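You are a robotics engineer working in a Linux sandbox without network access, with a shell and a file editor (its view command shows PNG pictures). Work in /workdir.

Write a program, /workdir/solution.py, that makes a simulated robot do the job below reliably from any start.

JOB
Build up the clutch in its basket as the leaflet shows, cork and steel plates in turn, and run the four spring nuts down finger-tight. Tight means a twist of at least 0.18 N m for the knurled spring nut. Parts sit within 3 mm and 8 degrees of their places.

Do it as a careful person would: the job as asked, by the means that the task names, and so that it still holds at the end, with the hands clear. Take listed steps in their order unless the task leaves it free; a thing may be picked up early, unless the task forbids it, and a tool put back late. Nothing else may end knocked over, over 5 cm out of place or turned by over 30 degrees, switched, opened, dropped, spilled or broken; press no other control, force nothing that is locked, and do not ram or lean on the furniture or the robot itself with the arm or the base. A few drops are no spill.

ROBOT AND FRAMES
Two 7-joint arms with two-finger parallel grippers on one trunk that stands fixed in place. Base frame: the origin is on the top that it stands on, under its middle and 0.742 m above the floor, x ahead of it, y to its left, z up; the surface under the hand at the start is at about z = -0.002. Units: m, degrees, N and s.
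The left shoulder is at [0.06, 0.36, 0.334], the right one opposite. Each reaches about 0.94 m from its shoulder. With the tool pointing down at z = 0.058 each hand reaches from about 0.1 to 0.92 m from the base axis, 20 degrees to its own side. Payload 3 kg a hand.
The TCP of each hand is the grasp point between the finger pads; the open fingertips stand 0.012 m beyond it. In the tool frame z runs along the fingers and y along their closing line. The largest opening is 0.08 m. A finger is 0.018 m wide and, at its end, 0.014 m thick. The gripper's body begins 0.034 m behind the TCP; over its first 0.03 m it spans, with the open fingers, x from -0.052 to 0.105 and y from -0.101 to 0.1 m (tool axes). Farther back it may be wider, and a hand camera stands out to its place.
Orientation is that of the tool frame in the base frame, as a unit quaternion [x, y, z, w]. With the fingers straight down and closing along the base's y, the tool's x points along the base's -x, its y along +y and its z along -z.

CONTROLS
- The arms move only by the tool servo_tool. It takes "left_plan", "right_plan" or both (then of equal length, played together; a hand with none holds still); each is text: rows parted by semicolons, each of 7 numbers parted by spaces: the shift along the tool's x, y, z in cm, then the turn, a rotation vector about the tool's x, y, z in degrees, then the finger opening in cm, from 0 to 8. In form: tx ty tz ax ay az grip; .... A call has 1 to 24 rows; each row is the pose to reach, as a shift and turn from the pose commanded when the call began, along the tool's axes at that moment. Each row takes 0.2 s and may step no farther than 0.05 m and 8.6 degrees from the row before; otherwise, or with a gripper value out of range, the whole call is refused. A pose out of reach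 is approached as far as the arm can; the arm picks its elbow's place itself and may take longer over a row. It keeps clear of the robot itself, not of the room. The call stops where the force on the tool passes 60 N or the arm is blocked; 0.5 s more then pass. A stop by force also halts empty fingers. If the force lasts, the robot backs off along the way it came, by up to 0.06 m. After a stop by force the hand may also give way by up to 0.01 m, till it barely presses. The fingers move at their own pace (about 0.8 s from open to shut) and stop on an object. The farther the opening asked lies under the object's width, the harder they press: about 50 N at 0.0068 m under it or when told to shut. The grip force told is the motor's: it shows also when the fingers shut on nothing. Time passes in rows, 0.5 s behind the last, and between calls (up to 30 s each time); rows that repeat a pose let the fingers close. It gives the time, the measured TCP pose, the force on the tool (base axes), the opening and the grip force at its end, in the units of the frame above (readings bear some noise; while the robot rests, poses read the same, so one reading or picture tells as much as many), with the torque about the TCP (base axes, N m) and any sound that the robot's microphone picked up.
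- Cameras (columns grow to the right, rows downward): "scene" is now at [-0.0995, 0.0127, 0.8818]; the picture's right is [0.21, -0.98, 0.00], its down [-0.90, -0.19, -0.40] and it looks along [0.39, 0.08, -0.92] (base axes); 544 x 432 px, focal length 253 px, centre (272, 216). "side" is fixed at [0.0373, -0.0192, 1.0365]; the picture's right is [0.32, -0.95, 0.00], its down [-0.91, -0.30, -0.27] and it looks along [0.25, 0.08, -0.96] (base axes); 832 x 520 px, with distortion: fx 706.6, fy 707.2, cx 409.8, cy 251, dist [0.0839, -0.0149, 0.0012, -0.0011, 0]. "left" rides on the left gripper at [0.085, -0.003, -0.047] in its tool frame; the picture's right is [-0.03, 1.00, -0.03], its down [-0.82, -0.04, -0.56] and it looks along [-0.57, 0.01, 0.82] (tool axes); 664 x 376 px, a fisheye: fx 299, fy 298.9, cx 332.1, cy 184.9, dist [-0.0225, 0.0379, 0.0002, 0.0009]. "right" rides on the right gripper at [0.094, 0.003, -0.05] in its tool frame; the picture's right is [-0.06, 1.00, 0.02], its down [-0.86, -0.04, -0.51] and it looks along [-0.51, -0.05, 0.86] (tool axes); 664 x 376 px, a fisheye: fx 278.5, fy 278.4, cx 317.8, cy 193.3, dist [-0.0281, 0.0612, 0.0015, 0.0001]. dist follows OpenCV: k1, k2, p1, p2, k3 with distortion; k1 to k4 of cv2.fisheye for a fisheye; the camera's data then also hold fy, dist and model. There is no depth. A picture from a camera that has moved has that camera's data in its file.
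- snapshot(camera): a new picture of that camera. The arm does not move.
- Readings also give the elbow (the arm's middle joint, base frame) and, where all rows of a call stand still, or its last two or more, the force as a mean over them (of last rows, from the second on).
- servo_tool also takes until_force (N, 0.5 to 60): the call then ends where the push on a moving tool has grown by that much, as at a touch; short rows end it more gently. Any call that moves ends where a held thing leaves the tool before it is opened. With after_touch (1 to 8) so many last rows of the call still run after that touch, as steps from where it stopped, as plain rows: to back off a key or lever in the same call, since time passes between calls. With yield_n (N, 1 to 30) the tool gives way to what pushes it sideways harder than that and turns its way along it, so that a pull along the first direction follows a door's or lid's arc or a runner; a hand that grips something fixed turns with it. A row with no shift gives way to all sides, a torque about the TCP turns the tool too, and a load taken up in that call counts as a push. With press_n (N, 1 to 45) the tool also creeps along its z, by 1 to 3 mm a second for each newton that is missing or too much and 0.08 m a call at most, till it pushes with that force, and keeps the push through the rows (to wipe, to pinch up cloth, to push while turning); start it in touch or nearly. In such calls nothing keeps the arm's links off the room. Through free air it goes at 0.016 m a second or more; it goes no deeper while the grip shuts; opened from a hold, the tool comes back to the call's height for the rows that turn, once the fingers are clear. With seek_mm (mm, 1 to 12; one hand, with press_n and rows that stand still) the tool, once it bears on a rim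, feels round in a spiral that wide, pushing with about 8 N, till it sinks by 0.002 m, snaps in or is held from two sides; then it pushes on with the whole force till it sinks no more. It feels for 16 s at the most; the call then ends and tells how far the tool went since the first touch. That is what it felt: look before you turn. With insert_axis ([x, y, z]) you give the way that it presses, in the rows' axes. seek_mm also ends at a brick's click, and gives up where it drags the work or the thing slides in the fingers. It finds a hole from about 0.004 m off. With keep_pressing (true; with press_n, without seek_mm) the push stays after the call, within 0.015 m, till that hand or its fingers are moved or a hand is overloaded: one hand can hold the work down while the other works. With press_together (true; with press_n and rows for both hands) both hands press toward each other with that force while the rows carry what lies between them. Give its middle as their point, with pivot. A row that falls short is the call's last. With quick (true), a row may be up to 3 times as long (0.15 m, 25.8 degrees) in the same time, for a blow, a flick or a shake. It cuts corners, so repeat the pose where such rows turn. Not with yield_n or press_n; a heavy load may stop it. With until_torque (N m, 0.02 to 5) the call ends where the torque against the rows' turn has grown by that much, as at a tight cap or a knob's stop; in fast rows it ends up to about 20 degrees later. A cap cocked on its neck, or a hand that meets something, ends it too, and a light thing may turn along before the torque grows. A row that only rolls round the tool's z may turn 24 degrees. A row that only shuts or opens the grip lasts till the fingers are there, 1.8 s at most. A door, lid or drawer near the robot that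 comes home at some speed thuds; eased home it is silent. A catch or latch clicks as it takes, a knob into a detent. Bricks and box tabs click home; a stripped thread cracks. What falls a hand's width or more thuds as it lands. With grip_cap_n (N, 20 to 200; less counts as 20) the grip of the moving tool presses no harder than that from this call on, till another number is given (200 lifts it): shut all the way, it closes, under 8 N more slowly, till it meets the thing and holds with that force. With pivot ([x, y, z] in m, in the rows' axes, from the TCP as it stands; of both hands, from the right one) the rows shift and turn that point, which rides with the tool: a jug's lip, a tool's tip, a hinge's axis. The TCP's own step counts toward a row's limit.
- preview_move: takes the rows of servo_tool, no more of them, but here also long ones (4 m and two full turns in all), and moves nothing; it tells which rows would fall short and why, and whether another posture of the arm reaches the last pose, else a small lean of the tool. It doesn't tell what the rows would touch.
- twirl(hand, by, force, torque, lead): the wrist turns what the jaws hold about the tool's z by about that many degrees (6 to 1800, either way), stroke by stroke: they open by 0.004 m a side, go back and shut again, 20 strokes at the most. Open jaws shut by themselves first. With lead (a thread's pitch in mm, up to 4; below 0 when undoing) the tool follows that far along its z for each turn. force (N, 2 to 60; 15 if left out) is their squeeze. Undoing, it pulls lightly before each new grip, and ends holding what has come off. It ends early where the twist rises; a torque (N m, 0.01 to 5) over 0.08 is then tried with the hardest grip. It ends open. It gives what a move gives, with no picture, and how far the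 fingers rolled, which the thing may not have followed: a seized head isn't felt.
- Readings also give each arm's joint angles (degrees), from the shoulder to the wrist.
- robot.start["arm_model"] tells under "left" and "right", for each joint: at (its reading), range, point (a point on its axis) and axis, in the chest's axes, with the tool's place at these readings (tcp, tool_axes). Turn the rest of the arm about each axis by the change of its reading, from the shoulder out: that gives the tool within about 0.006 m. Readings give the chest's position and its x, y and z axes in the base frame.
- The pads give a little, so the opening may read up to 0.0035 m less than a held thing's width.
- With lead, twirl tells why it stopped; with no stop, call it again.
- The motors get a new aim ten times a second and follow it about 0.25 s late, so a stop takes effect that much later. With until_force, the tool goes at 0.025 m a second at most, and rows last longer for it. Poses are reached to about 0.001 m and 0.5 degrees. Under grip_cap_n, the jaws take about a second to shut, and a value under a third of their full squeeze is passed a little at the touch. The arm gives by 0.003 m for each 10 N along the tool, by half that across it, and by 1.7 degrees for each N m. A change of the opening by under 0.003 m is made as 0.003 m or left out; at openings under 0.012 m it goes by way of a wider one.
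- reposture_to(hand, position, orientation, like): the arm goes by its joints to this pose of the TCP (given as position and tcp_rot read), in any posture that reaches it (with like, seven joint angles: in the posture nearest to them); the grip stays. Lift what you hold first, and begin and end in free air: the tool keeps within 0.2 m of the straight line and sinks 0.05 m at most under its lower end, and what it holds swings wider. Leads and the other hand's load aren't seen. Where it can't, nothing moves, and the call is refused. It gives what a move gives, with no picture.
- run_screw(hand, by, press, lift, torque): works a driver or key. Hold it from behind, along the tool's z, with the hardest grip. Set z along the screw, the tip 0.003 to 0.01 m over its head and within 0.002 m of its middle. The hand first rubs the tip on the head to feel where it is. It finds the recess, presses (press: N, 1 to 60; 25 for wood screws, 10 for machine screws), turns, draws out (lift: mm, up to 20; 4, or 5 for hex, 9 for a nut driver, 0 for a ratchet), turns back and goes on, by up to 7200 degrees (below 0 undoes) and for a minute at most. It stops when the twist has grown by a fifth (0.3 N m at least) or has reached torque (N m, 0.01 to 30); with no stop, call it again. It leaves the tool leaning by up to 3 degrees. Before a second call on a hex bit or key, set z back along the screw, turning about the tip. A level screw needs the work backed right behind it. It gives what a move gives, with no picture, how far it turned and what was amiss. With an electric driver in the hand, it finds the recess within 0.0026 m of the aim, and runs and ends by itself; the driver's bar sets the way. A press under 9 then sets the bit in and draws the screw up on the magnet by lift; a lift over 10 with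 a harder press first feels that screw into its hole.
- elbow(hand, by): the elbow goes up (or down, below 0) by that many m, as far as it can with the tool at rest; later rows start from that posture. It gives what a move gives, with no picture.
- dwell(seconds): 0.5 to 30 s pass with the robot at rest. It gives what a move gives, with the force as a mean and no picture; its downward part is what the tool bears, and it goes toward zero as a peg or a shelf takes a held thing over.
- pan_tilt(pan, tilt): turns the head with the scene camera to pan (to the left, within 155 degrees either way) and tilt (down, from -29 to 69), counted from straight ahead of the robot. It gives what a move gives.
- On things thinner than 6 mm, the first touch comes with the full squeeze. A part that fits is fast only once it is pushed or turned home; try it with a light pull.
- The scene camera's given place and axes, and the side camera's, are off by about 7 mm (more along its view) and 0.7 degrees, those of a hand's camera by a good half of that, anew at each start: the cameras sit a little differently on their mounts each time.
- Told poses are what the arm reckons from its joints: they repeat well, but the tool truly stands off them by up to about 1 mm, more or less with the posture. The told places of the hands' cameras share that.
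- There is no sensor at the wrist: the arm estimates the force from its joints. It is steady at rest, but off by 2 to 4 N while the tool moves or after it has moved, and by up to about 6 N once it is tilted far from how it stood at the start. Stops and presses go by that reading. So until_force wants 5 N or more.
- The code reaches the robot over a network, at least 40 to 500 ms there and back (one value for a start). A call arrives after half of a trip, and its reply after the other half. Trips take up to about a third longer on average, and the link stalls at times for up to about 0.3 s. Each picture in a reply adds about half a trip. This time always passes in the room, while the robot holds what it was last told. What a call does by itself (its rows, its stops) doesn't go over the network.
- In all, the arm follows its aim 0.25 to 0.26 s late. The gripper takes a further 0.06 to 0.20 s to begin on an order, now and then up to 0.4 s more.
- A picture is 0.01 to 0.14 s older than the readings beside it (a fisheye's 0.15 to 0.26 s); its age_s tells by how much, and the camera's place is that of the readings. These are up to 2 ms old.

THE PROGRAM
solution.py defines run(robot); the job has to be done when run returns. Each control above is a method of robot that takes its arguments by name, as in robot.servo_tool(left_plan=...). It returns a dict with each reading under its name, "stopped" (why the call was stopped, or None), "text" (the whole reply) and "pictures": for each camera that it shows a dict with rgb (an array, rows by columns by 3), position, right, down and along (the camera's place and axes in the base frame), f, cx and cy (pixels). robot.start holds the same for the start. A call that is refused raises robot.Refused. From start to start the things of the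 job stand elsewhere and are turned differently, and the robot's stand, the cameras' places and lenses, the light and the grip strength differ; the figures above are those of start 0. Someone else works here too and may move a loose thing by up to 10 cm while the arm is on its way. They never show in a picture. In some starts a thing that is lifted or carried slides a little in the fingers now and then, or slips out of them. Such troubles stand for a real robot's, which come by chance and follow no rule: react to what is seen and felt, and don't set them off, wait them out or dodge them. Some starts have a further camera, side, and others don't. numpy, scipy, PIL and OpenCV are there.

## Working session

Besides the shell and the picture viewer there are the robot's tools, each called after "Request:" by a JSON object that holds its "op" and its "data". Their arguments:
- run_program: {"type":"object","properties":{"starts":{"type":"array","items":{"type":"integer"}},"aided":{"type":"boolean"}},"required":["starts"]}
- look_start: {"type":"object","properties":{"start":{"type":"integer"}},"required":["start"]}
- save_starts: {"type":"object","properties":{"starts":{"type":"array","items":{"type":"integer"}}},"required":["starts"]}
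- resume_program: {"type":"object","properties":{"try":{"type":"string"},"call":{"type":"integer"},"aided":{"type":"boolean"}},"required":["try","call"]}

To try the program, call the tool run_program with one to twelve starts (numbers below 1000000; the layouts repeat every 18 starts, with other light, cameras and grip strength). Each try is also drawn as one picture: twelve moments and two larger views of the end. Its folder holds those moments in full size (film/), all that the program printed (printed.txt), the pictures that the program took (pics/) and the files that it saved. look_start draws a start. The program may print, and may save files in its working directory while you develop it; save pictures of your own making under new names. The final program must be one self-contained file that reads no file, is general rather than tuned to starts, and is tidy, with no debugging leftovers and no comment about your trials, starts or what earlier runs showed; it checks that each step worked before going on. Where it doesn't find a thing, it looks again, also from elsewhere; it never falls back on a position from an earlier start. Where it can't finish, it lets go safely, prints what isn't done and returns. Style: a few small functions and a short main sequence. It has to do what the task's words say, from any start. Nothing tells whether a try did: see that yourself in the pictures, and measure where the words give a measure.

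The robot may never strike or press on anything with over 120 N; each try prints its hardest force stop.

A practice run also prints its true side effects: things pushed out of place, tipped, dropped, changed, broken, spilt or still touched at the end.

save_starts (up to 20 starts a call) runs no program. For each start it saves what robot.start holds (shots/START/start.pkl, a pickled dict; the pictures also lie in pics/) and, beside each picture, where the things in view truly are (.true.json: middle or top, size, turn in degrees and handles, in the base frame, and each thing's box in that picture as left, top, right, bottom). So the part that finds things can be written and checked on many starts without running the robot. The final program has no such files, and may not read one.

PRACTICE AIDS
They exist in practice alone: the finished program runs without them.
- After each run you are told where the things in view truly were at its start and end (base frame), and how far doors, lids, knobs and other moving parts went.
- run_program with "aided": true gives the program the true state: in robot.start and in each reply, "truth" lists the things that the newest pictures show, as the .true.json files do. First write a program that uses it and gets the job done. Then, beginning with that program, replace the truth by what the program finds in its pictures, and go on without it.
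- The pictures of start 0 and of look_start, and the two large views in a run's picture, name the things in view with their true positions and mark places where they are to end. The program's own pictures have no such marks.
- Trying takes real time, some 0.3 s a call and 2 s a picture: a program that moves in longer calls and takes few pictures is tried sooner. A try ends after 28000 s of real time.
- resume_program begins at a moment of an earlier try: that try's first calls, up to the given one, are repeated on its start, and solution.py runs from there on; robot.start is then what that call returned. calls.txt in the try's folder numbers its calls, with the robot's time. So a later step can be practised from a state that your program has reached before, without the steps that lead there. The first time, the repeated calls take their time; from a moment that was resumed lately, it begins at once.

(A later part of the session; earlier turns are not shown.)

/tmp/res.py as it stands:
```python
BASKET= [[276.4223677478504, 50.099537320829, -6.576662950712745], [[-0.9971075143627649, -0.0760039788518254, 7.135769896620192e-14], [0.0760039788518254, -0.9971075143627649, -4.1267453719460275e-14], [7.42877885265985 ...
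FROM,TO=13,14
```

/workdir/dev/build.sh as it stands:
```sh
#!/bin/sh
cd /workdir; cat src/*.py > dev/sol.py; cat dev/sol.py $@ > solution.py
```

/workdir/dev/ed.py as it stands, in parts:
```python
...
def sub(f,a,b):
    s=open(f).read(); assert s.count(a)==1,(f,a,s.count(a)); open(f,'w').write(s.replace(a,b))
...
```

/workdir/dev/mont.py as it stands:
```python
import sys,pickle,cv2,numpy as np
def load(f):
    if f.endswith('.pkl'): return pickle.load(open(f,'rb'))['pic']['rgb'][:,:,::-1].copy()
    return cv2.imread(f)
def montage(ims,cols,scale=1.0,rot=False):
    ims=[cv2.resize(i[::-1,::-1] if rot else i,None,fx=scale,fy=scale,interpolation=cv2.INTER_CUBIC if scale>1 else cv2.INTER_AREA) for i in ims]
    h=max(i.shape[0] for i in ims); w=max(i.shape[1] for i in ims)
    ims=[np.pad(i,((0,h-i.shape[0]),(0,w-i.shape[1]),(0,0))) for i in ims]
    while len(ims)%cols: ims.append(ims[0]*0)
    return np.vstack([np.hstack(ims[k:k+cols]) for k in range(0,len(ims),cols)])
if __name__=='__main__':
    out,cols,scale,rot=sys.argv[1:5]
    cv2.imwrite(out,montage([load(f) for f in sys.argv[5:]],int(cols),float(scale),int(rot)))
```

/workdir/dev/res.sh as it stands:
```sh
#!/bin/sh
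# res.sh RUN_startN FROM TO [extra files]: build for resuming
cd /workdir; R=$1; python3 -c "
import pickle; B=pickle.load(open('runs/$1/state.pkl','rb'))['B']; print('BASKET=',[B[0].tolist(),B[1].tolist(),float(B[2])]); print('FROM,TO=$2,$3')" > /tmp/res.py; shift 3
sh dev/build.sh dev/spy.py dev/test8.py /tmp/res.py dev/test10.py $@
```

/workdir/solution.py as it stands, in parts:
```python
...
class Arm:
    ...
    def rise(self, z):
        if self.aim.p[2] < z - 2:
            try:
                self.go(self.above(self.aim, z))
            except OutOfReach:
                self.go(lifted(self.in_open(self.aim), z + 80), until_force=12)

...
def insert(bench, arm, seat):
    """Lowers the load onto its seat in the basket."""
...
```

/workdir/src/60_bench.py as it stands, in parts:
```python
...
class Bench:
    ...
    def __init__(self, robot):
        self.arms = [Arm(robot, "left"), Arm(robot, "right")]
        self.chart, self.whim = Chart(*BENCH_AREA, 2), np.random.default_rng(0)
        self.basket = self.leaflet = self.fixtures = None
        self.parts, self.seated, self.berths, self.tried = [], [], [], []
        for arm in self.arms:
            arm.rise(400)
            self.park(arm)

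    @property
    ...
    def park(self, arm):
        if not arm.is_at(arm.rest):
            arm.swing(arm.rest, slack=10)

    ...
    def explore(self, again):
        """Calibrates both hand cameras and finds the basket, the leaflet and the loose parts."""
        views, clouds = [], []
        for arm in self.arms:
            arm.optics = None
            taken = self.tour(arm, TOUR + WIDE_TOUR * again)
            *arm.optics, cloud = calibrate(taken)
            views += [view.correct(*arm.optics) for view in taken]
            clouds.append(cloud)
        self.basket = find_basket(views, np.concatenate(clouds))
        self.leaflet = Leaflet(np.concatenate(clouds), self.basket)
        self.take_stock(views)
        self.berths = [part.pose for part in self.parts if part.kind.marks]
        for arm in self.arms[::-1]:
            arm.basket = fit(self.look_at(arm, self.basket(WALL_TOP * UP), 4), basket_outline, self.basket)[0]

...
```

```bash
cd /workdir && cat src/80_build.py; cat dev/test10.py dev/test8.py
```

```text
# ---------------------------------------------------------------- building up

BUTTON_SEAT, SPRING_SEAT, NUT_START, NUT_SEAT = 46.0, 44.5, 69.0, 64.0
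# The strokes on a nut: by how much each one turns it, and at what twist (N m) it ends early.
STROKES = [(180, 0.4)] * 18 + [(50, 0.4)] * 21 + [(50, 0.22)] * 12
ATTEMPTS = 10


def insert(bench, arm, seat):
    """Lowers the load onto its seat in the basket."""
    kind, seat = arm.load.kind, arm.basket @ seat
    caught, hover = (arm.basket(z * UP)[2] for z in (kind.caught, STUD_TOP + 5))
    seats = [seat.spun(angle) for angle in np.arange(0, 360, kind.period)]
    poses = [lifted(spun, caught) @ arm.load.pose.inverse() for spun in seats]
    seat = seats[bench.approach(arm, poses, bench.crowding(poses, hand_points(arm.opening + 8, arm.opening + 8)))]
    for _ in range(3):
        check_load(arm)
        arm.settle(lifted(seat, hover) @ arm.load.pose.inverse())
        arm.feel(arm.aim.shifted((seat.p[2] - 1 - hover) * UP))
        if arm.carried.pose.p[2] > caught:
            arm.play([arm.aim] * 3, press_n=8, seek_mm=3, insert_axis=(-arm.aim.R[2]).tolist())
        if arm.carried.pose.p[2] < caught:
            return
        arm.lift()
        arm.rise(bench.clear_height)
    raise Trouble(f"the {kind.name} does not go in")


def place(bench, goal):
    arm = fetch(bench, goal.kind)
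    insert(bench, arm, goal.pose)
    arm.release(20 if goal.kind in (CORK, STEEL) else 8)
    arm.rise(bench.clear_height)


def seen_at(bench, goal):
    """Looks at a seat in the basket; gives the part that is on it, if any."""
    kind, seat = goal.kind, bench.working.basket @ goal.pose
    views = bench.look_at(bench.working, at_height(seat.p, bench.basket(WALL_TOP * UP)[2]))
    if kind.marks and (warmth(views, Part(kind, seat)) > 0.35) != (kind is CORK):
        return None
    if kind in (CORK, STEEL):
        return Part(kind, seat) if find_stray(views, kind, seat.p, 70, bench.working.basket).score < FAINT else None
    guess = seat if kind is PLATE else search(views, [Part(kind, seat)], (0, 0, 8) if kind is NUT else (1.6, 1.6, 0)).pose
    pose, support = fit(views, kind.outline, guess, (2, 2, 2), lean=2 * (kind is PLATE), spin=3, reaches=(3, 2, 2))
    home = apart(pose.p, seat.p) < 2.5 and pose.p[2] < seat.p[2] + 2.5 and pose.tilt < 3
    return Part(kind, pose) if home and support > (0.55 if kind is NUT else 0.4) else None


def stroke(arm, home, opening, angle, twist):
    """Turns the nut with the hardest grip and winds the open jaws back; tells whether that twist was felt."""
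    def screwed(by):
        return home.spun(by).shifted(-by / 180 * UP)

    arm.grip = 0
    stopped = arm.play([arm.aim, *map(screwed, np.linspace(0, angle, angle // 22 + 2)[1:])], until_torque=twist)
    if arm.opening < opening / 2 or (stopped and "torque" not in stopped):
        arm.jaws(opening)
        raise Trouble("the jaws did not take the nut squarely")
    turned = wrap(home.heading - arm.pose.heading - 90) + 90
    arm.grip, arm.aim = opening, screwed(turned)
    arm.follow([arm.aim.spun(-a) for a in np.linspace(0, turned, int(turned / 22) + 2)] + [home])
    return bool(stopped)


def tighten(bench, nut, seat):
    """Runs a nut down until most strokes meet the twist. If the pads slip first, short strokes take it as far as it goes."""
    arm, width = bench.working, np.ptp(NUT.span)
    home = Pose(at_height(nut.middle, (arm.basket @ seat)((NUT.level + 1) * UP)[2] + TIP), downward(0))
    home = home.spun(arm.twist(home) - 90)
    take_hold(bench, arm, nut, [(home, width, 0.0)])
    arm.load, felt = None, deque(maxlen=5)
    for angle, twist in STROKES:
        felt.append(stroke(arm, home, width * nut.pose.scale + 7, angle, twist))
        if sum(felt) == 3:
            break
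    arm.rise(bench.clear_height)
    if sum(felt) < 3 or not seen_at(bench, Part(NUT, seat)):
        raise Trouble("the nut is not tight on its spring")


def install(bench, goal, again):
    """Brings a part onto its seat. After any trouble it looks at how things stand and goes on from there."""
    empty_hands(bench)
    part = again and seen_at(bench, goal)
    if not part:
        if again:
            bench.survey()
        place(bench, goal)
        part = seen_at(bench, goal)
    if not part:
        raise Trouble(f"the {goal.kind.name} is not on its seat")
    if goal.kind is NUT:
        tighten(bench, part, Pose(at_height(goal.pose.p, NUT_SEAT)))
    bench.seated.append(Part(goal.kind, bench.basket @ goal.pose))


def persist(step, *arguments):
    """Repeats a step until it works."""
    for attempt in range(ATTEMPTS - 1):
        with suppress(Trouble):
            return step(*arguments, again=attempt > 0)
    return step(*arguments, again=True)


def withdraw(bench):
    """Lets go of everything and takes the hands away."""
    for _ in range(2):
        with suppress(Trouble):
            empty_hands(bench)
    for arm in bench.arms:
        with suppress(Trouble):
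            if arm.load:
                arm.feel(replace(arm.aim, p=at_height(arm.aim.p, bench.basket.p[2] + TIP)))
                arm.release()
            bench.park(arm)


def leaflet_order():
    """The parts on their seats, in the basket's frame."""
    levels = itertools.accumulate((kind.height for kind in STACK), initial=HUB_FLOOR)
    goals = [Part(kind, Pose(z * UP, turn(z=15 * (kind is STEEL)))) for kind, z in zip(STACK, levels)]
    goals.append(Part(BUTTON, Pose(BUTTON_SEAT * UP)))
    for kind, z in (SPRING, SPRING_SEAT), (NUT, NUT_START):
        goals += [Part(kind, Pose(POST_CIRCLE * toward(angle) + z * UP)) for angle in (0, 180, 90, 270)]
    return goals


def run(robot):
    bench, goals = Bench(robot), leaflet_order()
    try:
        persist(bench.explore)
        for goal in goals:
            persist(install, bench, goal)
    except Trouble as trouble:
        print(f"Stopped: {trouble}. Not done: {', '.join(goal.kind.name for goal in goals[len(bench.seated):])}.")
    finally:
        withdraw(bench)

# resume harness: the first FROM steps are done
def _run(robot):
    bench,goals=Bench(robot),leaflet_order()
    try:
        global find_basket
        fb=find_basket
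        def find_basket(*a):
            B=Pose(*map(np.array,BASKET[:2]),BASKET[2]); bench.seated=[Part(g.kind,B@g.pose) for g in goals[:FROM]]; return B
        persist(bench.explore)
        for goal in goals[FROM:TO]: persist(install,bench,goal)
    except Trouble as t: print('Stopped',t)
    finally: withdraw(bench)
ATTEMPTS=2

DROP=0
def tr(robot,p,r=25):
    return [(t['name'].split()[-1],np.array(t['centre'])*1000,t['tilt']) for t in robot.truth or [] if np.linalg.norm(np.array(t['centre'])*1000-p)<r]
def P_(part): return f'{part.kind.name.split()[0][:5] if part.kind is not NUT else "nut"} {np.round(part.middle).astype(int)} t{part.pose.tilt:.0f} s{part.score:.1f}'
def dump(tag,robot,part): pickle.dump((part.kind.name,part.pose.p,part.pose.R,part.pose.scale),open('%s%03d.pkl'%(tag,robot.pics),'wb'))
_fit=fit
def fit(views,outline,pose,*a,**k):
    P,s=_fit(views,outline,pose,*a,**k)
    if len(views)<5 and k.get('lean')!=6: log('   fit',outline.__name__,len(views),P.p-pose.p,turn_of(P.R@pose.R.T),'%.2f'%s)
    return P,s
_check=check_load
def check_load(arm):
    try: _check(arm)
    finally:
        c=arm.carried; log('   HELD',c.kind.name,'pic',arm.robot.pics,show(arm.load.pose),[(n,(p-c.middle)@arm.pose.R,t) for n,p,t in tr(arm.robot,c.middle,15)]); dump('h',arm.robot,c)
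_stray=find_stray
def find_stray(views,kind,place,*a):
    s=_stray(views,kind,place,*a); log('   STRAY',P_(s),'from',place); return s
_stroke=stroke
def stroke(arm,home,o,angle,tw):
    t=_stroke(arm,home,o,angle,tw); marks.append('tT'[tw>.3] if t else '.' if angle>90 else ','); return t
marks=[]
_tighten=tighten
def tighten(*a):
    marks.clear()
    try: _tighten(*a)
    finally: log('   TWIST',''.join(marks))
_inspect=inspect
def inspect(b,guess):
    arm,part=_inspect(b,guess); log('   LOOK pic',arm.robot.pics,P_(guess),'->',P_(part),[(n,p-part.middle,t) for n,p,t in tr(arm.robot,part.middle)]); dump('i',arm.robot,guess); return arm,part
_stock=Bench.take_stock
def take_stock(b,views):
    _stock(b,views); r=b.arms[0].robot; log('   STOCK pic',r.pics,len(views),'; '.join(P_(p) for p in b.parts))
Bench.take_stock=take_stock
_explore=Bench.explore
def explore(b,again):
    _explore(b,again); log('basket',show(b.basket),*[show(a.basket) for a in b.arms])
    pickle.dump(dict(B=(b.basket.p,b.basket.R,b.basket.scale),**{a.side:(a.basket.p,a.basket.R,a.basket.scale) for a in b.arms}),open('state.pkl','wb'))
Bench.explore=explore
_seen=seen_at
def seen_at(b,goal):
    s=_seen(b,goal); r=b.arms[0].robot; m=Part(goal.kind,b.basket@goal.pose).middle
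    log('   SEAT',len(b.seated),'pic',r.pics,bool(s),[(n,p-m,t) for n,p,t in tr(r,m,2.4 if goal.kind in (CORK,STEEL) else 7)]); return s
_hold=take_hold
def take_hold(b,arm,part,choices):
    _hold(b,arm,part,choices); log('   GRIP',P_(part),'w%.1f'%arm.opening,show(arm.load.pose))
_install=install
def install(b,goal,again):
    if not again: log('=====',len(b.seated),goal.kind.name); b.arms[0].robot.drops=int(rng.random()<DROP)+int(rng.random()<DROP/3)
    _install(b,goal,again)
def _init(s,*a):
    Exception.__init__(s,*a)
    if 'barred' not in a[0]: log('TROUBLE',*a); troubles.append(a[0][4:30])
Trouble.__init__=_init
troubles=[]
_insert=insert
def insert(b,arm,seat):
    r=arm.robot
    if r.drops:
        r.drops-=1; seat_=arm.basket@seat; poses=[seat_.spun(a)@arm.load.pose.inverse() for a in np.arange(0,360,arm.load.kind.period)]
        way=b.way_over(arm,min(poses,key=arm.strain)); b.park(b.other(arm)); arm.rise(way[-1].p[2])
        k=max(3,int(len(way)*rng.random()**.5)); way=way[:k]
        if way[:-3]: arm.follow(way[:-3])
        arm.let_go,load,arm.load=arm.carried,arm.load,None; arm.grip=arm.opening+10; arm.play(way[-3:]); arm.load=load; arm.let_go=arm.carried; arm.load=None
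        raise Trouble('the TEST drop')
    _insert(b,arm,seat); log('   IN',show(arm.basket.inverse()@arm.carried.pose))
_run=run
def run(robot):
    global rng
    rng=np.random.default_rng(int(abs(robot.start['left_position'][0])*1e4)+int(robot.start['pictures'].get('left',{'f':1})['f']*100))
    robot=Spy(robot)
    try: _run(robot)
    except Exception: log(traceback.format_exc()); print('CRASHED')
    log('END')
```

```bash
cd /workdir && cat dev/ed.py && python3 - <<'E'
import sys; sys.path.insert(0,'dev')
from ed import *
sub('60_bench.py','''        self.parts, self.seated, self.berths, self.tried = [], [], [], []
        for arm in self.arms:
            arm.rise(400)
            self.park(arm)
''','''        self.parts, self.seated, self.berths, self.tried = [], [], [], []
''')
sub('60_bench.py','''        views, clouds = [], []
        for arm in self.arms:
            arm.optics = None
''','''        views, clouds = [], []
        for arm in self.arms:
            with suppress(OutOfReach):
                arm.rise(400)
            self.park(arm)
        for arm in self.arms:
            arm.optics = None
''')
E
sh dev/res.sh 036_start53 13 14; echo "ATTEMPTS=4" >> solution.py; sed -n 770,785p runs/036_start53/calls.txt | cut -c1-140
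```

```text
import os; os.chdir("/workdir/src")
def sub(f,a,b):
    s=open(f).read(); assert s.count(a)==1,(f,a,s.count(a)); open(f,'w').write(s.replace(a,b))
def between(f,a,b,new):
    s=open(f).read(); i=s.index(a); j=s.index(b,i) if b else len(s); open(f,'w').write(s[:i]+new+s[j:])
770 1418.1 s servo_tool
771 1421.9 s servo_tool
772 1426.1 s reposture_to
773 1426.3 s preview_move
774 1431.3 s servo_tool
775 1435.5 s servo_tool
776 1435.6 s snapshot
777 1436.9 s servo_tool
778 1437.1 s preview_move
779 1441.6 s servo_tool
780 1441.7 s snapshot
781 1441.9 s preview_move
782 1445.3 s servo_tool
783 1445.5 s snapshot
784 1445.7 s preview_move
785 1451.1 s servo_tool
```

Request:
{"op": "resume_program", "data": {"try": "036_start53", "call": 779, "aided": true}}

```text
start 53: the program ran to its end; ended at 2026 s after 338 calls; force stops 0; side effects: none; picture: runs/048_start53/film.png
truly, at the start (base frame, m): cork-lined plate middle [0.306, 0.24, 0.014], turned -80.0 degrees; toothed steel plate middle [0.267, -0.265, 0.013], turned -89.0 degrees; cork-lined plate middle [0.297, 0.368, 0.014], turned -94.0 degrees; toothed steel plate middle [0.385, -0.276, 0.013], turned -108.0 degrees; cork-lined plate middle [0.457, 0.354, 0.014], turned -88.0 degrees; pressure plate middle [0.435, 0.209, 0.021], turned -96.0 degrees; brass thrust button middle [0.363, 0.004, 0.004], turned -117.0 degrees; clutch spring middle [0.299, -0.186, 0.001], turned 176.0 degrees; clutch spring middle [0.211, 0.011, 0.004], turned 72.0 degrees; clutch spring middle [0.353, 0.08, 0.004], turned -85.0 degrees; clutch spring middle [0.411, 0.021, 0.004], turned -130.0 degrees; knurled spring nut middle [0.407, -0.356, -0.001], turned -167.0 degrees; knurled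 spring nut middle [0.179, 0.074, -0.001], turned -28.0 degrees; knurled spring nut middle [0.296, -0.038, -0.001], turned -18.0 degrees; knurled spring nut middle [0.229, -0.357, -0.001], turned 55.0 degrees; clutch pack leaflet middle [0.609, 0.038, 0.13], turned -96.0 degrees
truly, at the end (base frame, m): cork-lined plate middle [0.276, 0.049, 0.023], turned -4.0 degrees; cork-lined plate middle [0.276, 0.049, 0.028], turned -49.0 degrees; toothed steel plate middle [0.277, 0.05, 0.031], turned -154.0 degrees; cork-lined plate middle [0.276, 0.049, 0.034], turned -140.0 degrees; pressure plate middle [0.276, 0.05, 0.044], turned 176.0 degrees; brass thrust button middle [0.276, 0.051, 0.052], turned -2.0 degrees; clutch spring middle [0.278, 0.079, 0.05], turned 142.0 degrees; clutch spring middle [0.248, 0.052, 0.05], turned -142.0 degrees; clutch spring middle [0.305, 0.047, 0.05], turned 46.0 degrees; clutch spring middle [0.275, 0.02, 0.05], turned 151.0 degrees; knurled spring nut middle [0.407, -0.356, -0.001], turned -167.0 degrees; knurled spring nut middle [0.305, 0.048, 0.066], turned 78.0 degrees; knurled spring nut middle [0.247, 0.052, 0.066], turned -149.0 degrees; knurled spring nut middle [0.274, 0.021, 0.066], turned 123.0 degrees
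```

```bash
cd /workdir && cat dev/tr.sh dev/lg.sh; grep -vE "^ *(servo|preview|snap|[0-9]+ )" runs/048_start53/log.txt | cut -c1-260 | tail -60; wc -l runs/048_start53/log.txt
```

```text
#!/bin/sh
# troubles by start: tr.sh RUNNUMBER
for d in /workdir/runs/$1_*; do echo "$(basename $d | cut -c5-): $(awk '/^=====/{s=$2} /^TROUBLE/{$1=""; print s":"$0}' $d/log.txt | sed -e 's/stopped in row [0-9]* (\(.\)[a-z]* hand): the force on the tool changed.*/TOUCH\1/' -e 's/stopped in row.*limit at \([0-9]*\) N.*/LIMIT\1/' -e 's/: the /:/' -e 's/something is in the way.*/inway/' | cut -c1-40 | uniq -c | sed -e 's/^ *1 //' -e 's/^ *\([0-9]*\) /\1x/' | tr '\n' ';')"; done
#!/bin/sh
grep -v ' pic ' | sed -e "s/{'until_force': \([0-9]*\)}/uf\1/" -e 's/ Mz [-0-9.]*//' -e 's/  */ /g' -e 's/preview_move every row is in reach/pv ok/' -e 's/the force on the tool changed by as much as was asked/TOUCH/' | cut -c1-${1:-200}
  #285 preview_move every row is in reach
  #286 t1903 servo l  [272.2  12.7 113.3] h-40.5 [0.19 0.18] F [-0.4, -0.7, -1.2] Mz 0.04 w80.0 0.1 [ 46   3  12 155  -1  22  19]  
  #287 t1905 servo l  [273.9  21.5 113.4] h-12.6 [ 0.23 -0.03] F [-1.0, -2.2, -0.9] Mz 0.01 w80.0 0.0 [ 46   2  11 156  -1  21  45]  
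  #288 t1906 servo l {'until_force': 12} [274.   21.7 107.9] h-12.7 [ 0.23 -0.03] F [-0.8, -0.8, 0.1] Mz 0.06 w26.2 0.1 [ 46   3  11 156  -1  20  46]  
  #289 pic 64 left
   fit nut_outline 1 [-0.29  0.03  0.  ] [-0.  0.  0.] 0.80
  #290 t1908 servo l {'until_force': 12} [273.9  21.2  92.2] h-12.7 [ 0.23 -0.03] F [-0.5, -0.5, -0.5] Mz 0.06 w26.2 0.0 [ 46   6  10 156  -3  18  47]  
  #291 t1910 servo l {'until_force': 7} [274.2  21.3  78.7] h-12.7 [0.13 0.1 ] F [-0.5, -0.2, -0.6] Mz 0.06 w26.2 0.0 [ 47   9  10 156  -5  16  48]  
  #292 t1911 servo l {'grip_cap_n': 200} [274.2  21.5  78.6] h-12.7 [0.13 0.1 ] F [-0.4, 0.3, -0.6] Mz 0.07 w16.8 63.9 [ 47   9  10 156  -5  16  48]  
   GRIP nut [274  21  73] t0 s20.0 w16.8 [-0.08 -0.27 11.16] h171.5 ax[ 0.1  -0.13] s1.051
  #293 t1914 servo l {'until_torque': 0.4} [274.1  21.5  78. ] h166.9 [0.24 0.09] F [-0.4, 0.9, 4.7] Mz 0.13 w16.8 64.2 [  17   12   36  155  -24   17 -118]  
  #294 t1917 servo l  [274.5  21.2  78.3] h-12.2 [-0.24 -0.09] F [0.3, -0.4, -0.6] Mz -0.09 w24.8 0.1 [ 49   9   8 155  -5  16  50]  
  #295 t1921 servo l {'until_torque': 0.4} [273.8  21.6  77.7] h167.5 [0.14 0.22] F [0.9, -0.4, -0.1] Mz -0.01 w16.8 64.4 [  18   12   35  155  -24   17 -118]  
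  #296 t1924 servo l  [273.6  21.6  78.2] h-12.7 [ 0.1  -0.13] F [-0.6, 1.1, 0.2] Mz -0.01 w24.8 0.1 [ 50   9   7 156  -4  15  48]  
  #297 t1927 servo l {'until_torque': 0.4} [274.6  21.4  77.7] h167.4 [0.04 0.34] F [-1.1, -0.4, -0.8] Mz -0.1 w16.8 64.3 [  19   12   34  155  -23   17 -118]  
  #298 t1930 servo l  [274.5  21.6  78.3] h-12.6 [-0.01 -0.11] F [1.8, -1.1, 0.7] Mz -0.09 w24.8 0.0 [ 50   9   7 156  -4  15  48]  
  #299 t1932 servo l {'until_torque': 0.4} [273.9  21.5  77.8] h167.1 [0.24 0.09] F [0.1, 2.9, -0.1] Mz -0.02 w16.8 64.3 [  19   11   34  155  -23   17 -119]  
  #300 t1936 servo l  [274.6  21.6  78.3] h-12.4 [ 0.11 -0.01] F [0.4, 0.1, -1.2] Mz 0.01 w24.8 0.0 [ 50   9   6 156  -3  16  48]  
  #301 t1938 servo l {'until_torque': 0.4} [273.8  21.5  77.8] h166.7 [0.35 0.07] F [0.9, 4.0, 0.4] Mz -0.08 w16.8 64.1 [  20   11   33  155  -22   17 -119]  
  #302 t1942 servo l  [274.6  20.2  78.6] h-11.9 [-0.32  0.26] F [0.5, 0.3, -0.7] Mz -0.02 w24.8 0.0 [ 51   9   6 155  -3  16  48]  
  #303 t1945 servo l {'until_torque': 0.4} [273.7  21.4  77.9] h167.6 [-0.2   0.25] F [1.5, 0.9, 0.2] Mz -0.07 w16.8 64.2 [  20   11   33  155  -22   16 -119]  
  #304 t1948 servo l  [274.3  21.   78.3] h-12.4 [-0.01 -0.11] F [-0.3, -0.3, -1.1] Mz 0.07 w24.8 0.1 [ 52   9   5 156  -4  16  48]  
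  #305 t1951 servo l {'until_torque': 0.4} [273.9  21.5  78. ] h166.8 [-0.03 -0.23] F [-1.7, 0.5, 3.9] Mz 0.04 w16.0 64.0 [  20   11   33  155  -21   17 -120]  
  #306 t1954 servo l  [273.5  21.3  78.1] h-12.3 [ 0.1  -0.13] F [0.7, 0.3, 0.4] Mz -0.02 w25.0 0.0 [ 52   9   5 156  -3  15  48]  
  #307 t1957 servo l {'until_torque': 0.4} [274.5  21.2  77.9] h167.4 [0.35 0.08] F [3.0, -0.2, -0.5] Mz -0.04 w16.0 63.8 [  21   11   32  155  -21   17 -119]  
  #308 t1960 servo l  [274.   21.   78.7] h-12.4 [0. 0.] F [0.6, 0.1, -1.1] Mz -0.07 w25.0 0.1 [ 52   9   5 156  -3  16  48]  
  #309 t1964 servo l {'until_torque': 0.4} [274.5  21.3  78. ] h167.3 [-0.11  0.01] F [0.2, 0.2, 2.7] Mz 0.1 w16.0 64.0 [  21   11   32  155  -21   17 -120]  
  #310 t1967 servo l  [274.6  20.8  78.2] h-12.4 [-0.1   0.13] F [-0.4, 0.2, -0.1] Mz 0.04 w25.0 0.1 [ 52   9   5 155  -3  16  47]  
  #311 t1970 servo l {'until_torque': 0.4} [274.   21.4  77.7] h167.4 [-0.33  0.15] F [-0.9, 1.7, -0.9] Mz -0.05 w16.0 63.9 [  21   11   32  155  -21   16 -120]  
  #312 t1973 servo l  [274.3  21.5  78.2] h-12.4 [ 0.11 -0.01] F [-1.5, 0.2, -0.9] Mz -0.07 w25.0 0.0 [ 52   9   5 156  -3  15  47]  
  #313 t1976 servo l {'until_torque': 0.4} [274.3  21.3  77.6] h167.0 [-0.13 -0.1 ] F [0.8, -1.3, -1.7] Mz -0.12 w16.0 63.9 [  21   11   32  155  -21   17 -120]  
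  #314 t1979 servo l  [274.   21.6  79.1] h-12.3 [-0.13 -0.1 ] F [-0.3, -1.1, -0.8] Mz -0.08 w25.0 0.0 [ 52   9   5 156  -3  16  48]  
  #315 t1982 servo l {'until_torque': 0.4} [274.3  21.3  78.7] h167.0 [-0.01 -0.11] F [-1.4, -0.4, 4.2] Mz -0.04 w15.1 63.9 [  21   11   32  155  -20   17 -121]  
  #316 t1986 servo l  [273.9  21.1  78.6] h-12.3 [0.24 0.09] F [1.1, -0.8, -0.3] Mz 0.08 w25.2 0.1 [ 52   9   5 156  -2  16  47]  
  #317 t1988 servo l {'until_torque': 0.4} [274.2  21.3  78.2] h167.3 [0.01 0.11] F [-1.8, 1.2, 3.6] Mz 0.01 w15.1 63.8 [  21   11   32  155  -21   17 -120]  
  #318 t1991 servo l  [273.7  21.5  78.7] h-12.3 [-0.13 -0.1 ] F [-0.8, -0.8, -1.9] Mz 0.03 w25.2 0.1 [ 52   9   5 156  -3  16  48]  
  #319 t1994 servo l {'until_torque': 0.4} [274.7  21.2  78.1] h167.4 [-0.  0.] F [-1.4, -1.4, 2.1] Mz 0.06 w15.1 63.6 [  21   11   32  155  -21   17 -120]  
  #320 t1998 servo l  [274.3  21.4  78.5] h-12.6 [-0.13 -0.1 ] F [-0.2, -1.0, 0.3] Mz -0.09 w25.2 0.0 [ 52   9   4 156  -3  16  48]  
  #321 t2000 servo l {'until_torque': 0.4} [274.3  21.3  78.1] h-142.6 [ 0.04 -0.11] F [-1.0, 1.1, -2.3] Mz -0.11 w15.5 64.4 [ 31  10  23 155 -14  16 -75] the torque grew by the amount asked 
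  #322 t2003 servo l  [274.6  20.8  79.2] h-12.3 [0.38 0.31] F [0.7, -0.3, -1.4] Mz 0.1 w24.6 0.0 [ 52   9   5 156  -1  16  46]  
  #323 t2004 servo l {'until_torque': 0.4} [274.5  21.2  79.2] h-20.4 [ 0.09 -0.13] F [-0.4, 0.1, 0.1] Mz -0.16 w15.1 64.2 [ 51   9   6 156  -3  15  40] the torque grew by the amount asked 
  #324 t2006 servo l  [274.6  21.2  79.1] h-12.5 [ 0.1  -0.13] F [0.7, -0.3, 0.1] Mz -0.05 w25.2 0.2 [ 52   9   5 156  -3  15  47]  
  #325 t2007 servo l {'until_torque': 0.4} [274.9  21.1  79.1] h-16.4 [-0.02 -0.11] F [0.3, 0.6, -1.2] Mz -0.2 w15.3 64.1 [ 51   9   6 156  -4  16  44] the torque grew by the amount asked 
  #326 t2009 servo l  [274.8  21.1  78.9] h-11.9 [-0.01 -0.11] F [0.6, 0.1, -0.3] Mz 0.03 w25.2 0.1 [ 52   9   5 156  -3  16  48]  
  #327 t2010 servo l  [274.5  21.8 113.5] h-11.9 [-0.01 -0.11] F [-0.1, -0.6, -2.5] Mz -0.08 w25.2 0.0 [ 51   2   6 156  -1  22  46]  
  #328 preview_move every row is in reach
  #329 t2012 servo l  [220.2  65.9 113.5] h-39.7 [-0.25 -0.03] F [0.4, -0.8, -0.8] Mz -0.09 w80.0 0.1 [ 54  -7   8 168   2  19  20]  
  #330 pic 65 left
  #331 preview_move every row is in reach
  #332 t2016 servo l  [309.5  81.6 113.5] h-119.7 [ 0.31 -0.08] F [0.1, -0.6, -0.3] Mz -0.03 w80.0 0.1 [ 52  -1  -4 161   0  21 -72]  
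  #333 pic 66 left
  #334 preview_move every row is in reach
  #335 t2019 servo l  [283.9 -39.  113.3] h-179.8 [ 0.   -0.11] F [-1.6, 1.2, -0.6] Mz -0.09 w80.0 0.1 [  55    9    6  146   -2   25 -118]  
  #336 pic 67 left
   fit nut_outline 3 [0.19 0.08 0.39] [-0.   -0.   -0.01] 0.79
   SEAT 13 pic 67 True [('nut', array([-0.21, -0.07, -0.47]), 0)]
   TWIST ..............TTT
  #337 t2021 servo l  [283.7 -38.6 190.9] h-179.7 [-0.11 -0.  ] F [-0.2, 0.0, -0.7] Mz -0.01 w80.0 0.1 [  54   -2    7  145    0   37 -119]  
  #338 t2026 servo l  [380.2 276.3 629.2] h-45.0 [-0.04 -0.11] F [-0.1, 0.3, 0.7] Mz -0.05 w80.0 0.1 [ 19 -33  -3 106  -2 107 -28]  
END
366 runs/048_start53/log.txt
```

```bash
cd /workdir && grep -E "LOOK|GRIP|HELD|TROUBLE|STOCK|SEAT|=====|IN " runs/048_start53/log.txt | cut -c1-260; n=$(grep -n GRIP runs/048_start53/log.txt | head -1 | cut -d: -f1); sed -n "$((n-22)),$((n+22))p" runs/048_start53/log.txt | sh dev/lg.sh 150
```

```text
   STOCK pic 18 18 nut [ 407 -357   -1] t0 s15.3; nut [ 175 -359   -1] t0 s18.0; thrus [ 323 -512   33] t180 s0.8
===== 13 spring nut
TROUBLE the right hand cannot get there
   SEAT 13 pic 29 False []
   STOCK pic 51 22 nut [ 407 -356   -1] t0 s15.2; nut [ 176 -359   -1] t0 s18.4; thrus [ 324 -512   33] t180 s0.9
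   LOOK pic 54 nut [ 176 -359   -1] t0 s18.4 -> nut [ 176 -359   -1] t0 s24.8 [('nut', array([-0.24,  0.58,  0.2 ]), 0)]
   GRIP nut [ 176 -359   -1] t0 s24.8 w15.3 [-15.42   0.7   17.02] h5.4 ax[48.68  0.08] s1.051
   LOOK pic 58 nut [380  31  -1] t0 s20.0 -> nut [379  31  -1] t0 s21.0 [('nut', array([0.35, 0.06, 0.47]), 0)]
   GRIP nut [379  31  -1] t0 s21.0 w16.0 [-0.59 -0.11 16.75] h-50.0 ax[0.26 0.01] s1.051
   HELD spring nut pic 60 [-1.05  0.07 16.45] h-50.0 ax[0.26 0.01] s1.051 [('nut', array([ 0.09, -0.03, -0.57]), 0)]
   IN [-0.18 28.01 70.19] h135.3 ax[-0.03 -0.09] s1.000
   SEAT 13 pic 63 True [('nut', array([-0.21, -0.07,  1.27]), 0)]
   GRIP nut [274  21  73] t0 s20.0 w16.8 [-0.08 -0.27 11.16] h171.5 ax[ 0.1  -0.13] s1.051
   SEAT 13 pic 67 True [('nut', array([-0.21, -0.07, -0.47]), 0)]
 #218 pv ok
 #219 t1790 servo l [ 245.6 -300.4 113. ] h-100.1 [0.34 0.13] F [0.0, -0.4, -0.5] w79.8 0.1 [ 67 40 8 94 -7 47 -22] 
 #221 pv ok
 #222 t1796 servo l [ 286.7 -214.1 113.6] h126.9 [-0.2 -0.15] F [-0.5, -1.1, -1.4] w79.8 0.1 [ 39 34 31 112 -25 42 -149] 
 #223 t1798 servo l [ 262. -389.5 113.8] h119.9 [-0.17 -0.3 ] F [0.7, -0.4, -0.7] w79.8 0.0 [ 58 62 29 59 -28 65 -154] 
 fit nut_outline 3 [ 0.31 -0.06 0.6 ] [-0. 0. -0.01] 0.82
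 #225 preview_move left hand would fall short: row 17, 18, 19 (row 17: the arm is stretched; short by 0.017 m and 0.0 degrees; another posture of the 
 #226 t1800 servo l [ 262.3 -388.5 190.2] h119.7 [-0.21 -0.14] F [-0.6, -0.1, -0.4] w79.8 0.2 [ 58 56 31 58 -26 71 -155] 
 #227 t1806 servo l [312.4 -48.3 221. ] h-123.5 [ 0.05 -0.1 ] F [-1.0, 0.6, -1.7] w79.8 0.1 [ 32 -2 26 139 2 43 -67] 
 #228 t1807 servo l [318.8 0.1 229.5] h-90.0 [-0.08 -0.24] F [-1.1, 0.4, -1.0] w79.8 0.0 [ 29 -10 26 146 6 43 -40] 
 #229 t1809 repos l [319.6 0.4 230.6] h-90.2 [-0.08 -0.08] F [-0.7, 0.5, -1.4] w79.8 0.0 [ 52 -9 2 146 1 43 -36] 
 #230 pv ok
 #231 t1814 servo l [ 255.8 -356.8 112.4] h10.0 [-0.37 57.73] F [-4.2, -0.7, 1.0] w79.8 0.0 [56 69 12 50 42 85 60] 
 #232 t1819 servo l uf12 [ 182.7 -358.5 43.8] h10.1 [ 0.16 58.14] F [-3.6, -1.6, 3.7] w24.8 0.1 [59 69 14 62 45 74 54] 
 fit nut_outline 1 [-0.25 0.49 0.02] [-0. -0. -0.] 0.86
 #234 t1821 servo l uf12 [ 182.1 -357.7 28.4] h10.1 [ 0.25 58.2 ] F [-4.7, 0.3, 3.1] w24.8 0.0 [60 71 14 60 44 73 54] 
 #235 t1823 servo l uf7 [ 182.5 -357.9 14.9] h10.1 [ 0.16 58.14] F [-3.8, -0.9, 3.3] w24.8 0.0 [60 73 14 58 44 73 54] 
 #236 t1824 servo l {'grip_cap_n': 200} [ 182.6 -358.2 15.1] h10.1 [-0.08 58.17] F [-3.7, -0.4, 5.8] w15.3 63.9 [60 73 14 58 44 74 54] 
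 GRIP nut [ 176 -359 -1] t0 s24.8 w15.3 [-15.42 0.7 17.02] h5.4 ax[48.68 0.08] s1.051
 #237 t1826 servo l uf20 [ 182.3 -357.6 39.1] h10.2 [-0.03 58.12] F [-4.2, -1.8, 1.8] w15.3 64.1 [61 69 12 61 47 74 54] 
 #238 t1828 servo l [ 255.1 -356. 112.3] h10.2 [-0.13 58.26] F [-4.8, -0.7, 1.8] w15.3 64.1 [56 68 12 52 44 85 59] 
 #239 pv ok
 #240 t1834 servo l [380. 24.9 113.4] h-80.2 [ 0. 58.15] F [-0.7, 1.1, -3.1] w15.3 64.1 [ 50 38 7 102 -24 97 -13] 
 #241 t1835 servo l [379.8 24.9 113.5] h-79.9 [ 0.02 58.19] F [-0.6, 1.0, -3.0] w15.3 63.8 [ 50 38 7 102 -23 97 -13] 
 #242 t1839 servo l uf12 [380.6 24.8 29.7] h-80.1 [-0.03 58.18] F [-1.7, -0.5, -0.4] w15.3 63.8 [ 50 48 6 99 -24 90 -10] 
 #243 t1840 servo l [380.5 24.8 29.8] h-79.9 [ 0.02 58.19] F [-1.7, -0.5, -0.3] w15.3 64.1 [ 50 48 6 99 -24 90 -10] 
 #244 t1841 servo l [380.5 24.9 29.8] h-79.9 [ 0.02 58.19] F [-1.6, -0.6, -0.4] w15.3 64.2 [ 50 48 6 99 -24 90 -10] 
 #245 t1844 servo l uf7 [380.5 24.5 15.6] h-79.9 [ 0.04 58.37] F [-3.1, 1.4, 4.7] w15.3 64.4 [ 50 50 6 98 -25 90 -10] 
 #246 t1845 servo l [380.6 24.5 15.5] h-80.1 [-0.03 58.18] F [-2.2, 0.4, -1.7] w23.3 0.1 [ 50 50 6 98 -25 90 -10] 
 #247 t1846 servo l [379.6 25.3 112.8] h-80.0 [ 0.04 58.12] F [-3.0, 0.8, -3.7] w23.3 0.1 [ 49 37 7 103 -24 96 -13] 
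 #248 pv ok
 #249 t1850 servo l [380.5 41.2 111.9] h-99.7 [-0.09 -0.07] F [-0.7, -1.5, -1.3] w80.0 0.1 [ 28 9 16 147 -6 25 -51] 
 #251 pv ok
 #252 t1854 servo l [389.7 30.8 112.3] h179.9 [0.11 0.11] F [0.8, 0.0, -1.2] w80.0 0.1 [ 17 12 26 144 -12 26 -126] 
 #254 pv ok
 #255 t1860 servo l [370.6 34.3 112.8] h-19.7 [-0.06 -0.34] F [0.2, -0.2, 0.4] w80.0 0.0 [ 37 8 8 147 -4 24 29] 
 #256 t1861 servo l [370.6 33.9 113.7] h-20.0 [-0.06 -0.34] F [0.3, -0.2, 0.4] w80.0 0.0 [ 37 8 9 147 -4 24 29] 
 fit nut_outline 3 [-0.22 -0.37 0.41] [ 0. -0. -0.01] 0.79
```

```bash
cd /workdir; grep snapshot runs/046_start233/calls.txt | sed -n '195,235p' | tr '\n' ';'; echo; tail -3 runs/046_start233/calls.txt; cat dev/t34.py; ls runs/046_start233/pics | head -4; ls runs/046_start233/pics | wc -l
```

```text
904 1683.3 s snapshot;913 1698.7 s snapshot;923 1710.3 s snapshot;926 1714.7 s snapshot;930 1721.9 s snapshot;934 1725.3 s snapshot;1004 1899.1 s snapshot;1007 1902.8 s snapshot;1011 1909.5 s snapshot;1018 1925.7 s snapshot;1021 1931.2 s snapshot;1025 1940.5 s snapshot;1033 1960.8 s snapshot;1038 1969.8 s snapshot;1041 1975.2 s snapshot;1044 1980.9 s snapshot;1047 1984.8 s snapshot;1050 1988.0 s snapshot;1054 1994.6 s snapshot;1058 2003.1 s snapshot;1062 2011.0 s snapshot;1065 2015.3 s snapshot;1068 2019.5 s snapshot;1071 2026.0 s snapshot;1074 2029.8 s snapshot;1077 2033.5 s snapshot;1080 2038.4 s snapshot;1083 2042.2 s snapshot;1086 2046.9 s snapshot;1092 2059.7 s snapshot;1095 2063.9 s snapshot;1098 2068.2 s snapshot;1101 2074.7 s snapshot;1104 2078.6 s snapshot;1107 2082.2 s snapshot;1110 2087.1 s snapshot;1113 2090.8 s snapshot;1116 2095.5 s snapshot;1123 2122.4 s snapshot;1126 2128.0 s snapshot;1130 2136.0 s snapshot;
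2130 3442.3 s servo_tool
2131 3446.9 s servo_tool
2132 3448.3 s reposture_to
# lists the re-surveys of clean runs and the pictures just before each
import sys,glob,json,os,numpy as np,cv2
sys.path.insert(0,'/workdir/dev')
from mont import montage
ims=[]
for run in sys.argv[1:]:
    fs=[f for f in sorted(glob.glob(f'/workdir/runs/{run}/pics/*.json'),key=lambda f:int(os.path.basename(f).split('_')[0])) if not os.path.basename(f).startswith('000')]
    P=np.array([json.load(open(f))['position'] for f in fs])*1000
    first=[i for i,p in enumerate(P) if min(np.linalg.norm(p-P[0]),np.linalg.norm(p-P[9]))<6]
    starts=[i for i in first if i>9 and i-9 not in first]
    print(run,len(fs),starts)
    for i in starts:
        for k in (-8,-7):
            im=cv2.imread(fs[i+k][:-4]+'png')[:,40:-40].copy()
            cv2.putText(im,f'{run[-3:]}:{i+k+1}',(5,30),0,1,(0,255,255),2); ims.append(im)
if ims: cv2.imwrite('/workdir/v/a.png',montage(ims,4,0.5))
000_left.json
000_left.png
000_right.json
000_right.png
902
```

```bash
cd /workdir && python3 - <<'E'
import json,glob,os,numpy as np
fs=[f for f in sorted(glob.glob('runs/046_start233/pics/*.json'),key=lambda f:int(os.path.basename(f).split('_')[0])) if not os.path.basename(f).startswith('000')]
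for f in fs[198:220]: print(os.path.basename(f),np.round(np.array(json.load(open(f))['position'])*1000))
import pickle; print(pickle.load(open('runs/044_start215/state.pkl','rb'))['B'])
E
ls runs/046_start233; cat runs/046_start233/printed.txt
```

```text
991_right.json [457. 105. 162.]
995_right.json [394.  71. 157.]
1067_right.json [ 336. -112.  161.]
1070_right.json [154. -10. 161.]
1074_right.json [467.  50. 162.]
1081_left.json [ 377. -300.  163.]
1084_left.json [ 228. -244.  163.]
1088_left.json [ 306. -444.  162.]
1096_left.json [ 327. -355.   72.]
1101_left.json [203. 109. 162.]
1104_left.json [423.  77. 162.]
1107_left.json [161.  -4. 162.]
1110_left.json [361. 195. 163.]
1113_left.json [153. 149. 162.]
1118_left.json [427.  -2. 162.]
1122_left.json [150. -63. 162.]
1126_left.json [317. 317. 329.]
1129_left.json [317. 126. 282.]
1132_left.json [227.  77. 319.]
1135_left.json [401.  74. 256.]
1138_left.json [296.  88. 269.]
1141_left.json [ 278. -122.  283.]
(array([276.41807184,  49.75156165,  -6.49309085]), array([[-9.97422123e-01, -7.17572925e-02,  1.37140599e-14],
       [ 7.17572925e-02, -9.97422123e-01,  3.04311943e-14],
       [ 1.14950466e-14,  3.13368302e-14,  1.00000000e+00]]), np.float64(1.0519403058013266))
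calls.txt
film
film.png
pics
printed.txt
solution.py
Stopped: the left hand cannot get there. Not done: spring nut, spring nut.
```

Request:
{"op": "save_starts", "data": {"starts": [215,233]}}

```text
shots/215: start.pkl, pics/000_scene.true.json, pics/000_right.true.json, pics/000_left.true.json, pics/000_side.true.json
shots/233: start.pkl, pics/000_scene.true.json, pics/000_right.true.json, pics/000_left.true.json, pics/000_side.true.json
```

```bash
cd /workdir && python3 - <<'E'
import json,glob
for s in (215,233):
    seen={}
    for f in sorted(glob.glob(f'shots/{s}/pics/*.true.json')):
        d=json.load(open(f))
        for t in (d if isinstance(d,list) else d.get('things',d)):
            if 'plate' in t['name'] or 'nut' in t['name']: seen[tuple(t['centre'])]=(t['name'],t.get('size'))
    print(s); [print('  ',k,v) for k,v in sorted(seen.items(),key=lambda kv:kv[1][0])]
E
```

```text
215
   (0.306, 0.24, 0.014) ('cork-lined plate', [0.116, 0.116, 0.003])
   (0.296, 0.368, 0.014) ('cork-lined plate', [0.116, 0.116, 0.003])
   (0.457, 0.354, 0.014) ('cork-lined plate', [0.116, 0.116, 0.003])
   (0.407, -0.355, -0.001) ('knurled spring nut', [0.018, 0.018, 0.012])
   (0.179, 0.074, -0.001) ('knurled spring nut', [0.018, 0.018, 0.012])
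   (0.296, -0.038, -0.001) ('knurled spring nut', [0.018, 0.018, 0.012])
   (0.229, -0.356, -0.001) ('knurled spring nut', [0.018, 0.018, 0.012])
   (0.435, 0.209, 0.021) ('pressure plate', [0.104, 0.104, 0.017])
   (0.267, -0.265, 0.013) ('toothed steel plate', [0.105, 0.105, 0.002])
   (0.385, -0.276, 0.013) ('toothed steel plate', [0.105, 0.105, 0.002])
233
   (0.306, 0.24, 0.014) ('cork-lined plate', [0.116, 0.116, 0.003])
   (0.297, 0.368, 0.014) ('cork-lined plate', [0.116, 0.116, 0.003])
   (0.457, 0.354, 0.014) ('cork-lined plate', [0.116, 0.116, 0.003])
   (0.407, -0.356, -0.001) ('knurled spring nut', [0.018, 0.018, 0.012])
   (0.179, 0.074, -0.001) ('knurled spring nut', [0.018, 0.018, 0.012])
   (0.296, -0.038, -0.001) ('knurled spring nut', [0.018, 0.018, 0.012])
   (0.229, -0.357, -0.001) ('knurled spring nut', [0.018, 0.018, 0.012])
   (0.435, 0.209, 0.021) ('pressure plate', [0.104, 0.104, 0.017])
   (0.267, -0.265, 0.013) ('toothed steel plate', [0.105, 0.105, 0.002])
   (0.385, -0.276, 0.013) ('toothed steel plate', [0.105, 0.105, 0.002])
```

```bash
cd /workdir && sh dev/res.sh 044_start215 13 15; echo "ATTEMPTS=4" >> solution.py
```

```text
(no output)
```

Request:
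{"op": "resume_program", "data": {"try": "046_start233", "call": 1041, "aided": true}}

```text
start 233: the program ran to its end; ended at 2408 s after 254 calls; force stops 3, the hardest at 76 N; side effects: none; picture: runs/050_start233/film.png
truly, at the start (base frame, m): cork-lined plate middle [0.306, 0.24, 0.014], turned -80.0 degrees; toothed steel plate middle [0.267, -0.265, 0.013], turned -89.0 degrees; cork-lined plate middle [0.297, 0.368, 0.014], turned -94.0 degrees; toothed steel plate middle [0.385, -0.276, 0.013], turned -108.0 degrees; cork-lined plate middle [0.457, 0.354, 0.014], turned -88.0 degrees; pressure plate middle [0.435, 0.209, 0.021], turned -96.0 degrees; brass thrust button middle [0.363, 0.004, 0.004], turned -117.0 degrees; clutch spring middle [0.299, -0.188, 0.001], turned 175.0 degrees; clutch spring middle [0.211, 0.011, 0.004], turned 72.0 degrees; clutch spring middle [0.353, 0.08, 0.004], turned -85.0 degrees; clutch spring middle [0.411, 0.021, 0.004], turned -130.0 degrees; knurled spring nut middle [0.407, -0.356, -0.001], turned -167.0 degrees; knurled spring nut middle [0.179, 0.074, -0.001], turned -28.0 degrees; knurled spring nut middle [0.296, -0.038, -0.001], turned -18.0 degrees; knurled spring nut middle [0.229, -0.357, -0.001], turned 55.0 degrees; clutch pack leaflet middle [0.609, 0.038, 0.13], turned -96.0 degrees
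truly, at the end (base frame, m): cork-lined plate middle [0.277, 0.05, 0.023], turned -139.0 degrees; toothed steel plate middle [0.276, 0.05, 0.026], turned -124.0 degrees; cork-lined plate middle [0.276, 0.05, 0.028], turned -49.0 degrees; toothed steel plate middle [0.277, 0.049, 0.031], turned -95.0 degrees; cork-lined plate middle [0.277, 0.05, 0.034], turned -50.0 degrees; pressure plate middle [0.276, 0.05, 0.044], turned -94.0 degrees; brass thrust button middle [0.276, 0.05, 0.052], turned -92.0 degrees; clutch spring middle [0.279, 0.079, 0.05], turned -151.0 degrees; clutch spring middle [0.248, 0.052, 0.05], turned -143.0 degrees; clutch spring middle [0.305, 0.047, 0.05], turned 161.0 degrees; clutch spring middle [0.275, 0.021, 0.05], turned -60.0 degrees; knurled spring nut middle [0.407, -0.356, -0.001], turned -167.0 degrees; knurled spring nut middle [0.305, 0.048, 0.066], turned 84.0 degrees; knurled spring nut middle [0.247, 0.052, 0.066], turned -125.0 degrees; knurled spring nut middle [0.169, 0.182, -0.001], turned -34.0 degrees
Stopped stopped in row 5 (left hand): the force on the tool changed by as much as was asked; the commanded pose now lies on the row's line, as far along as the tool got
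```

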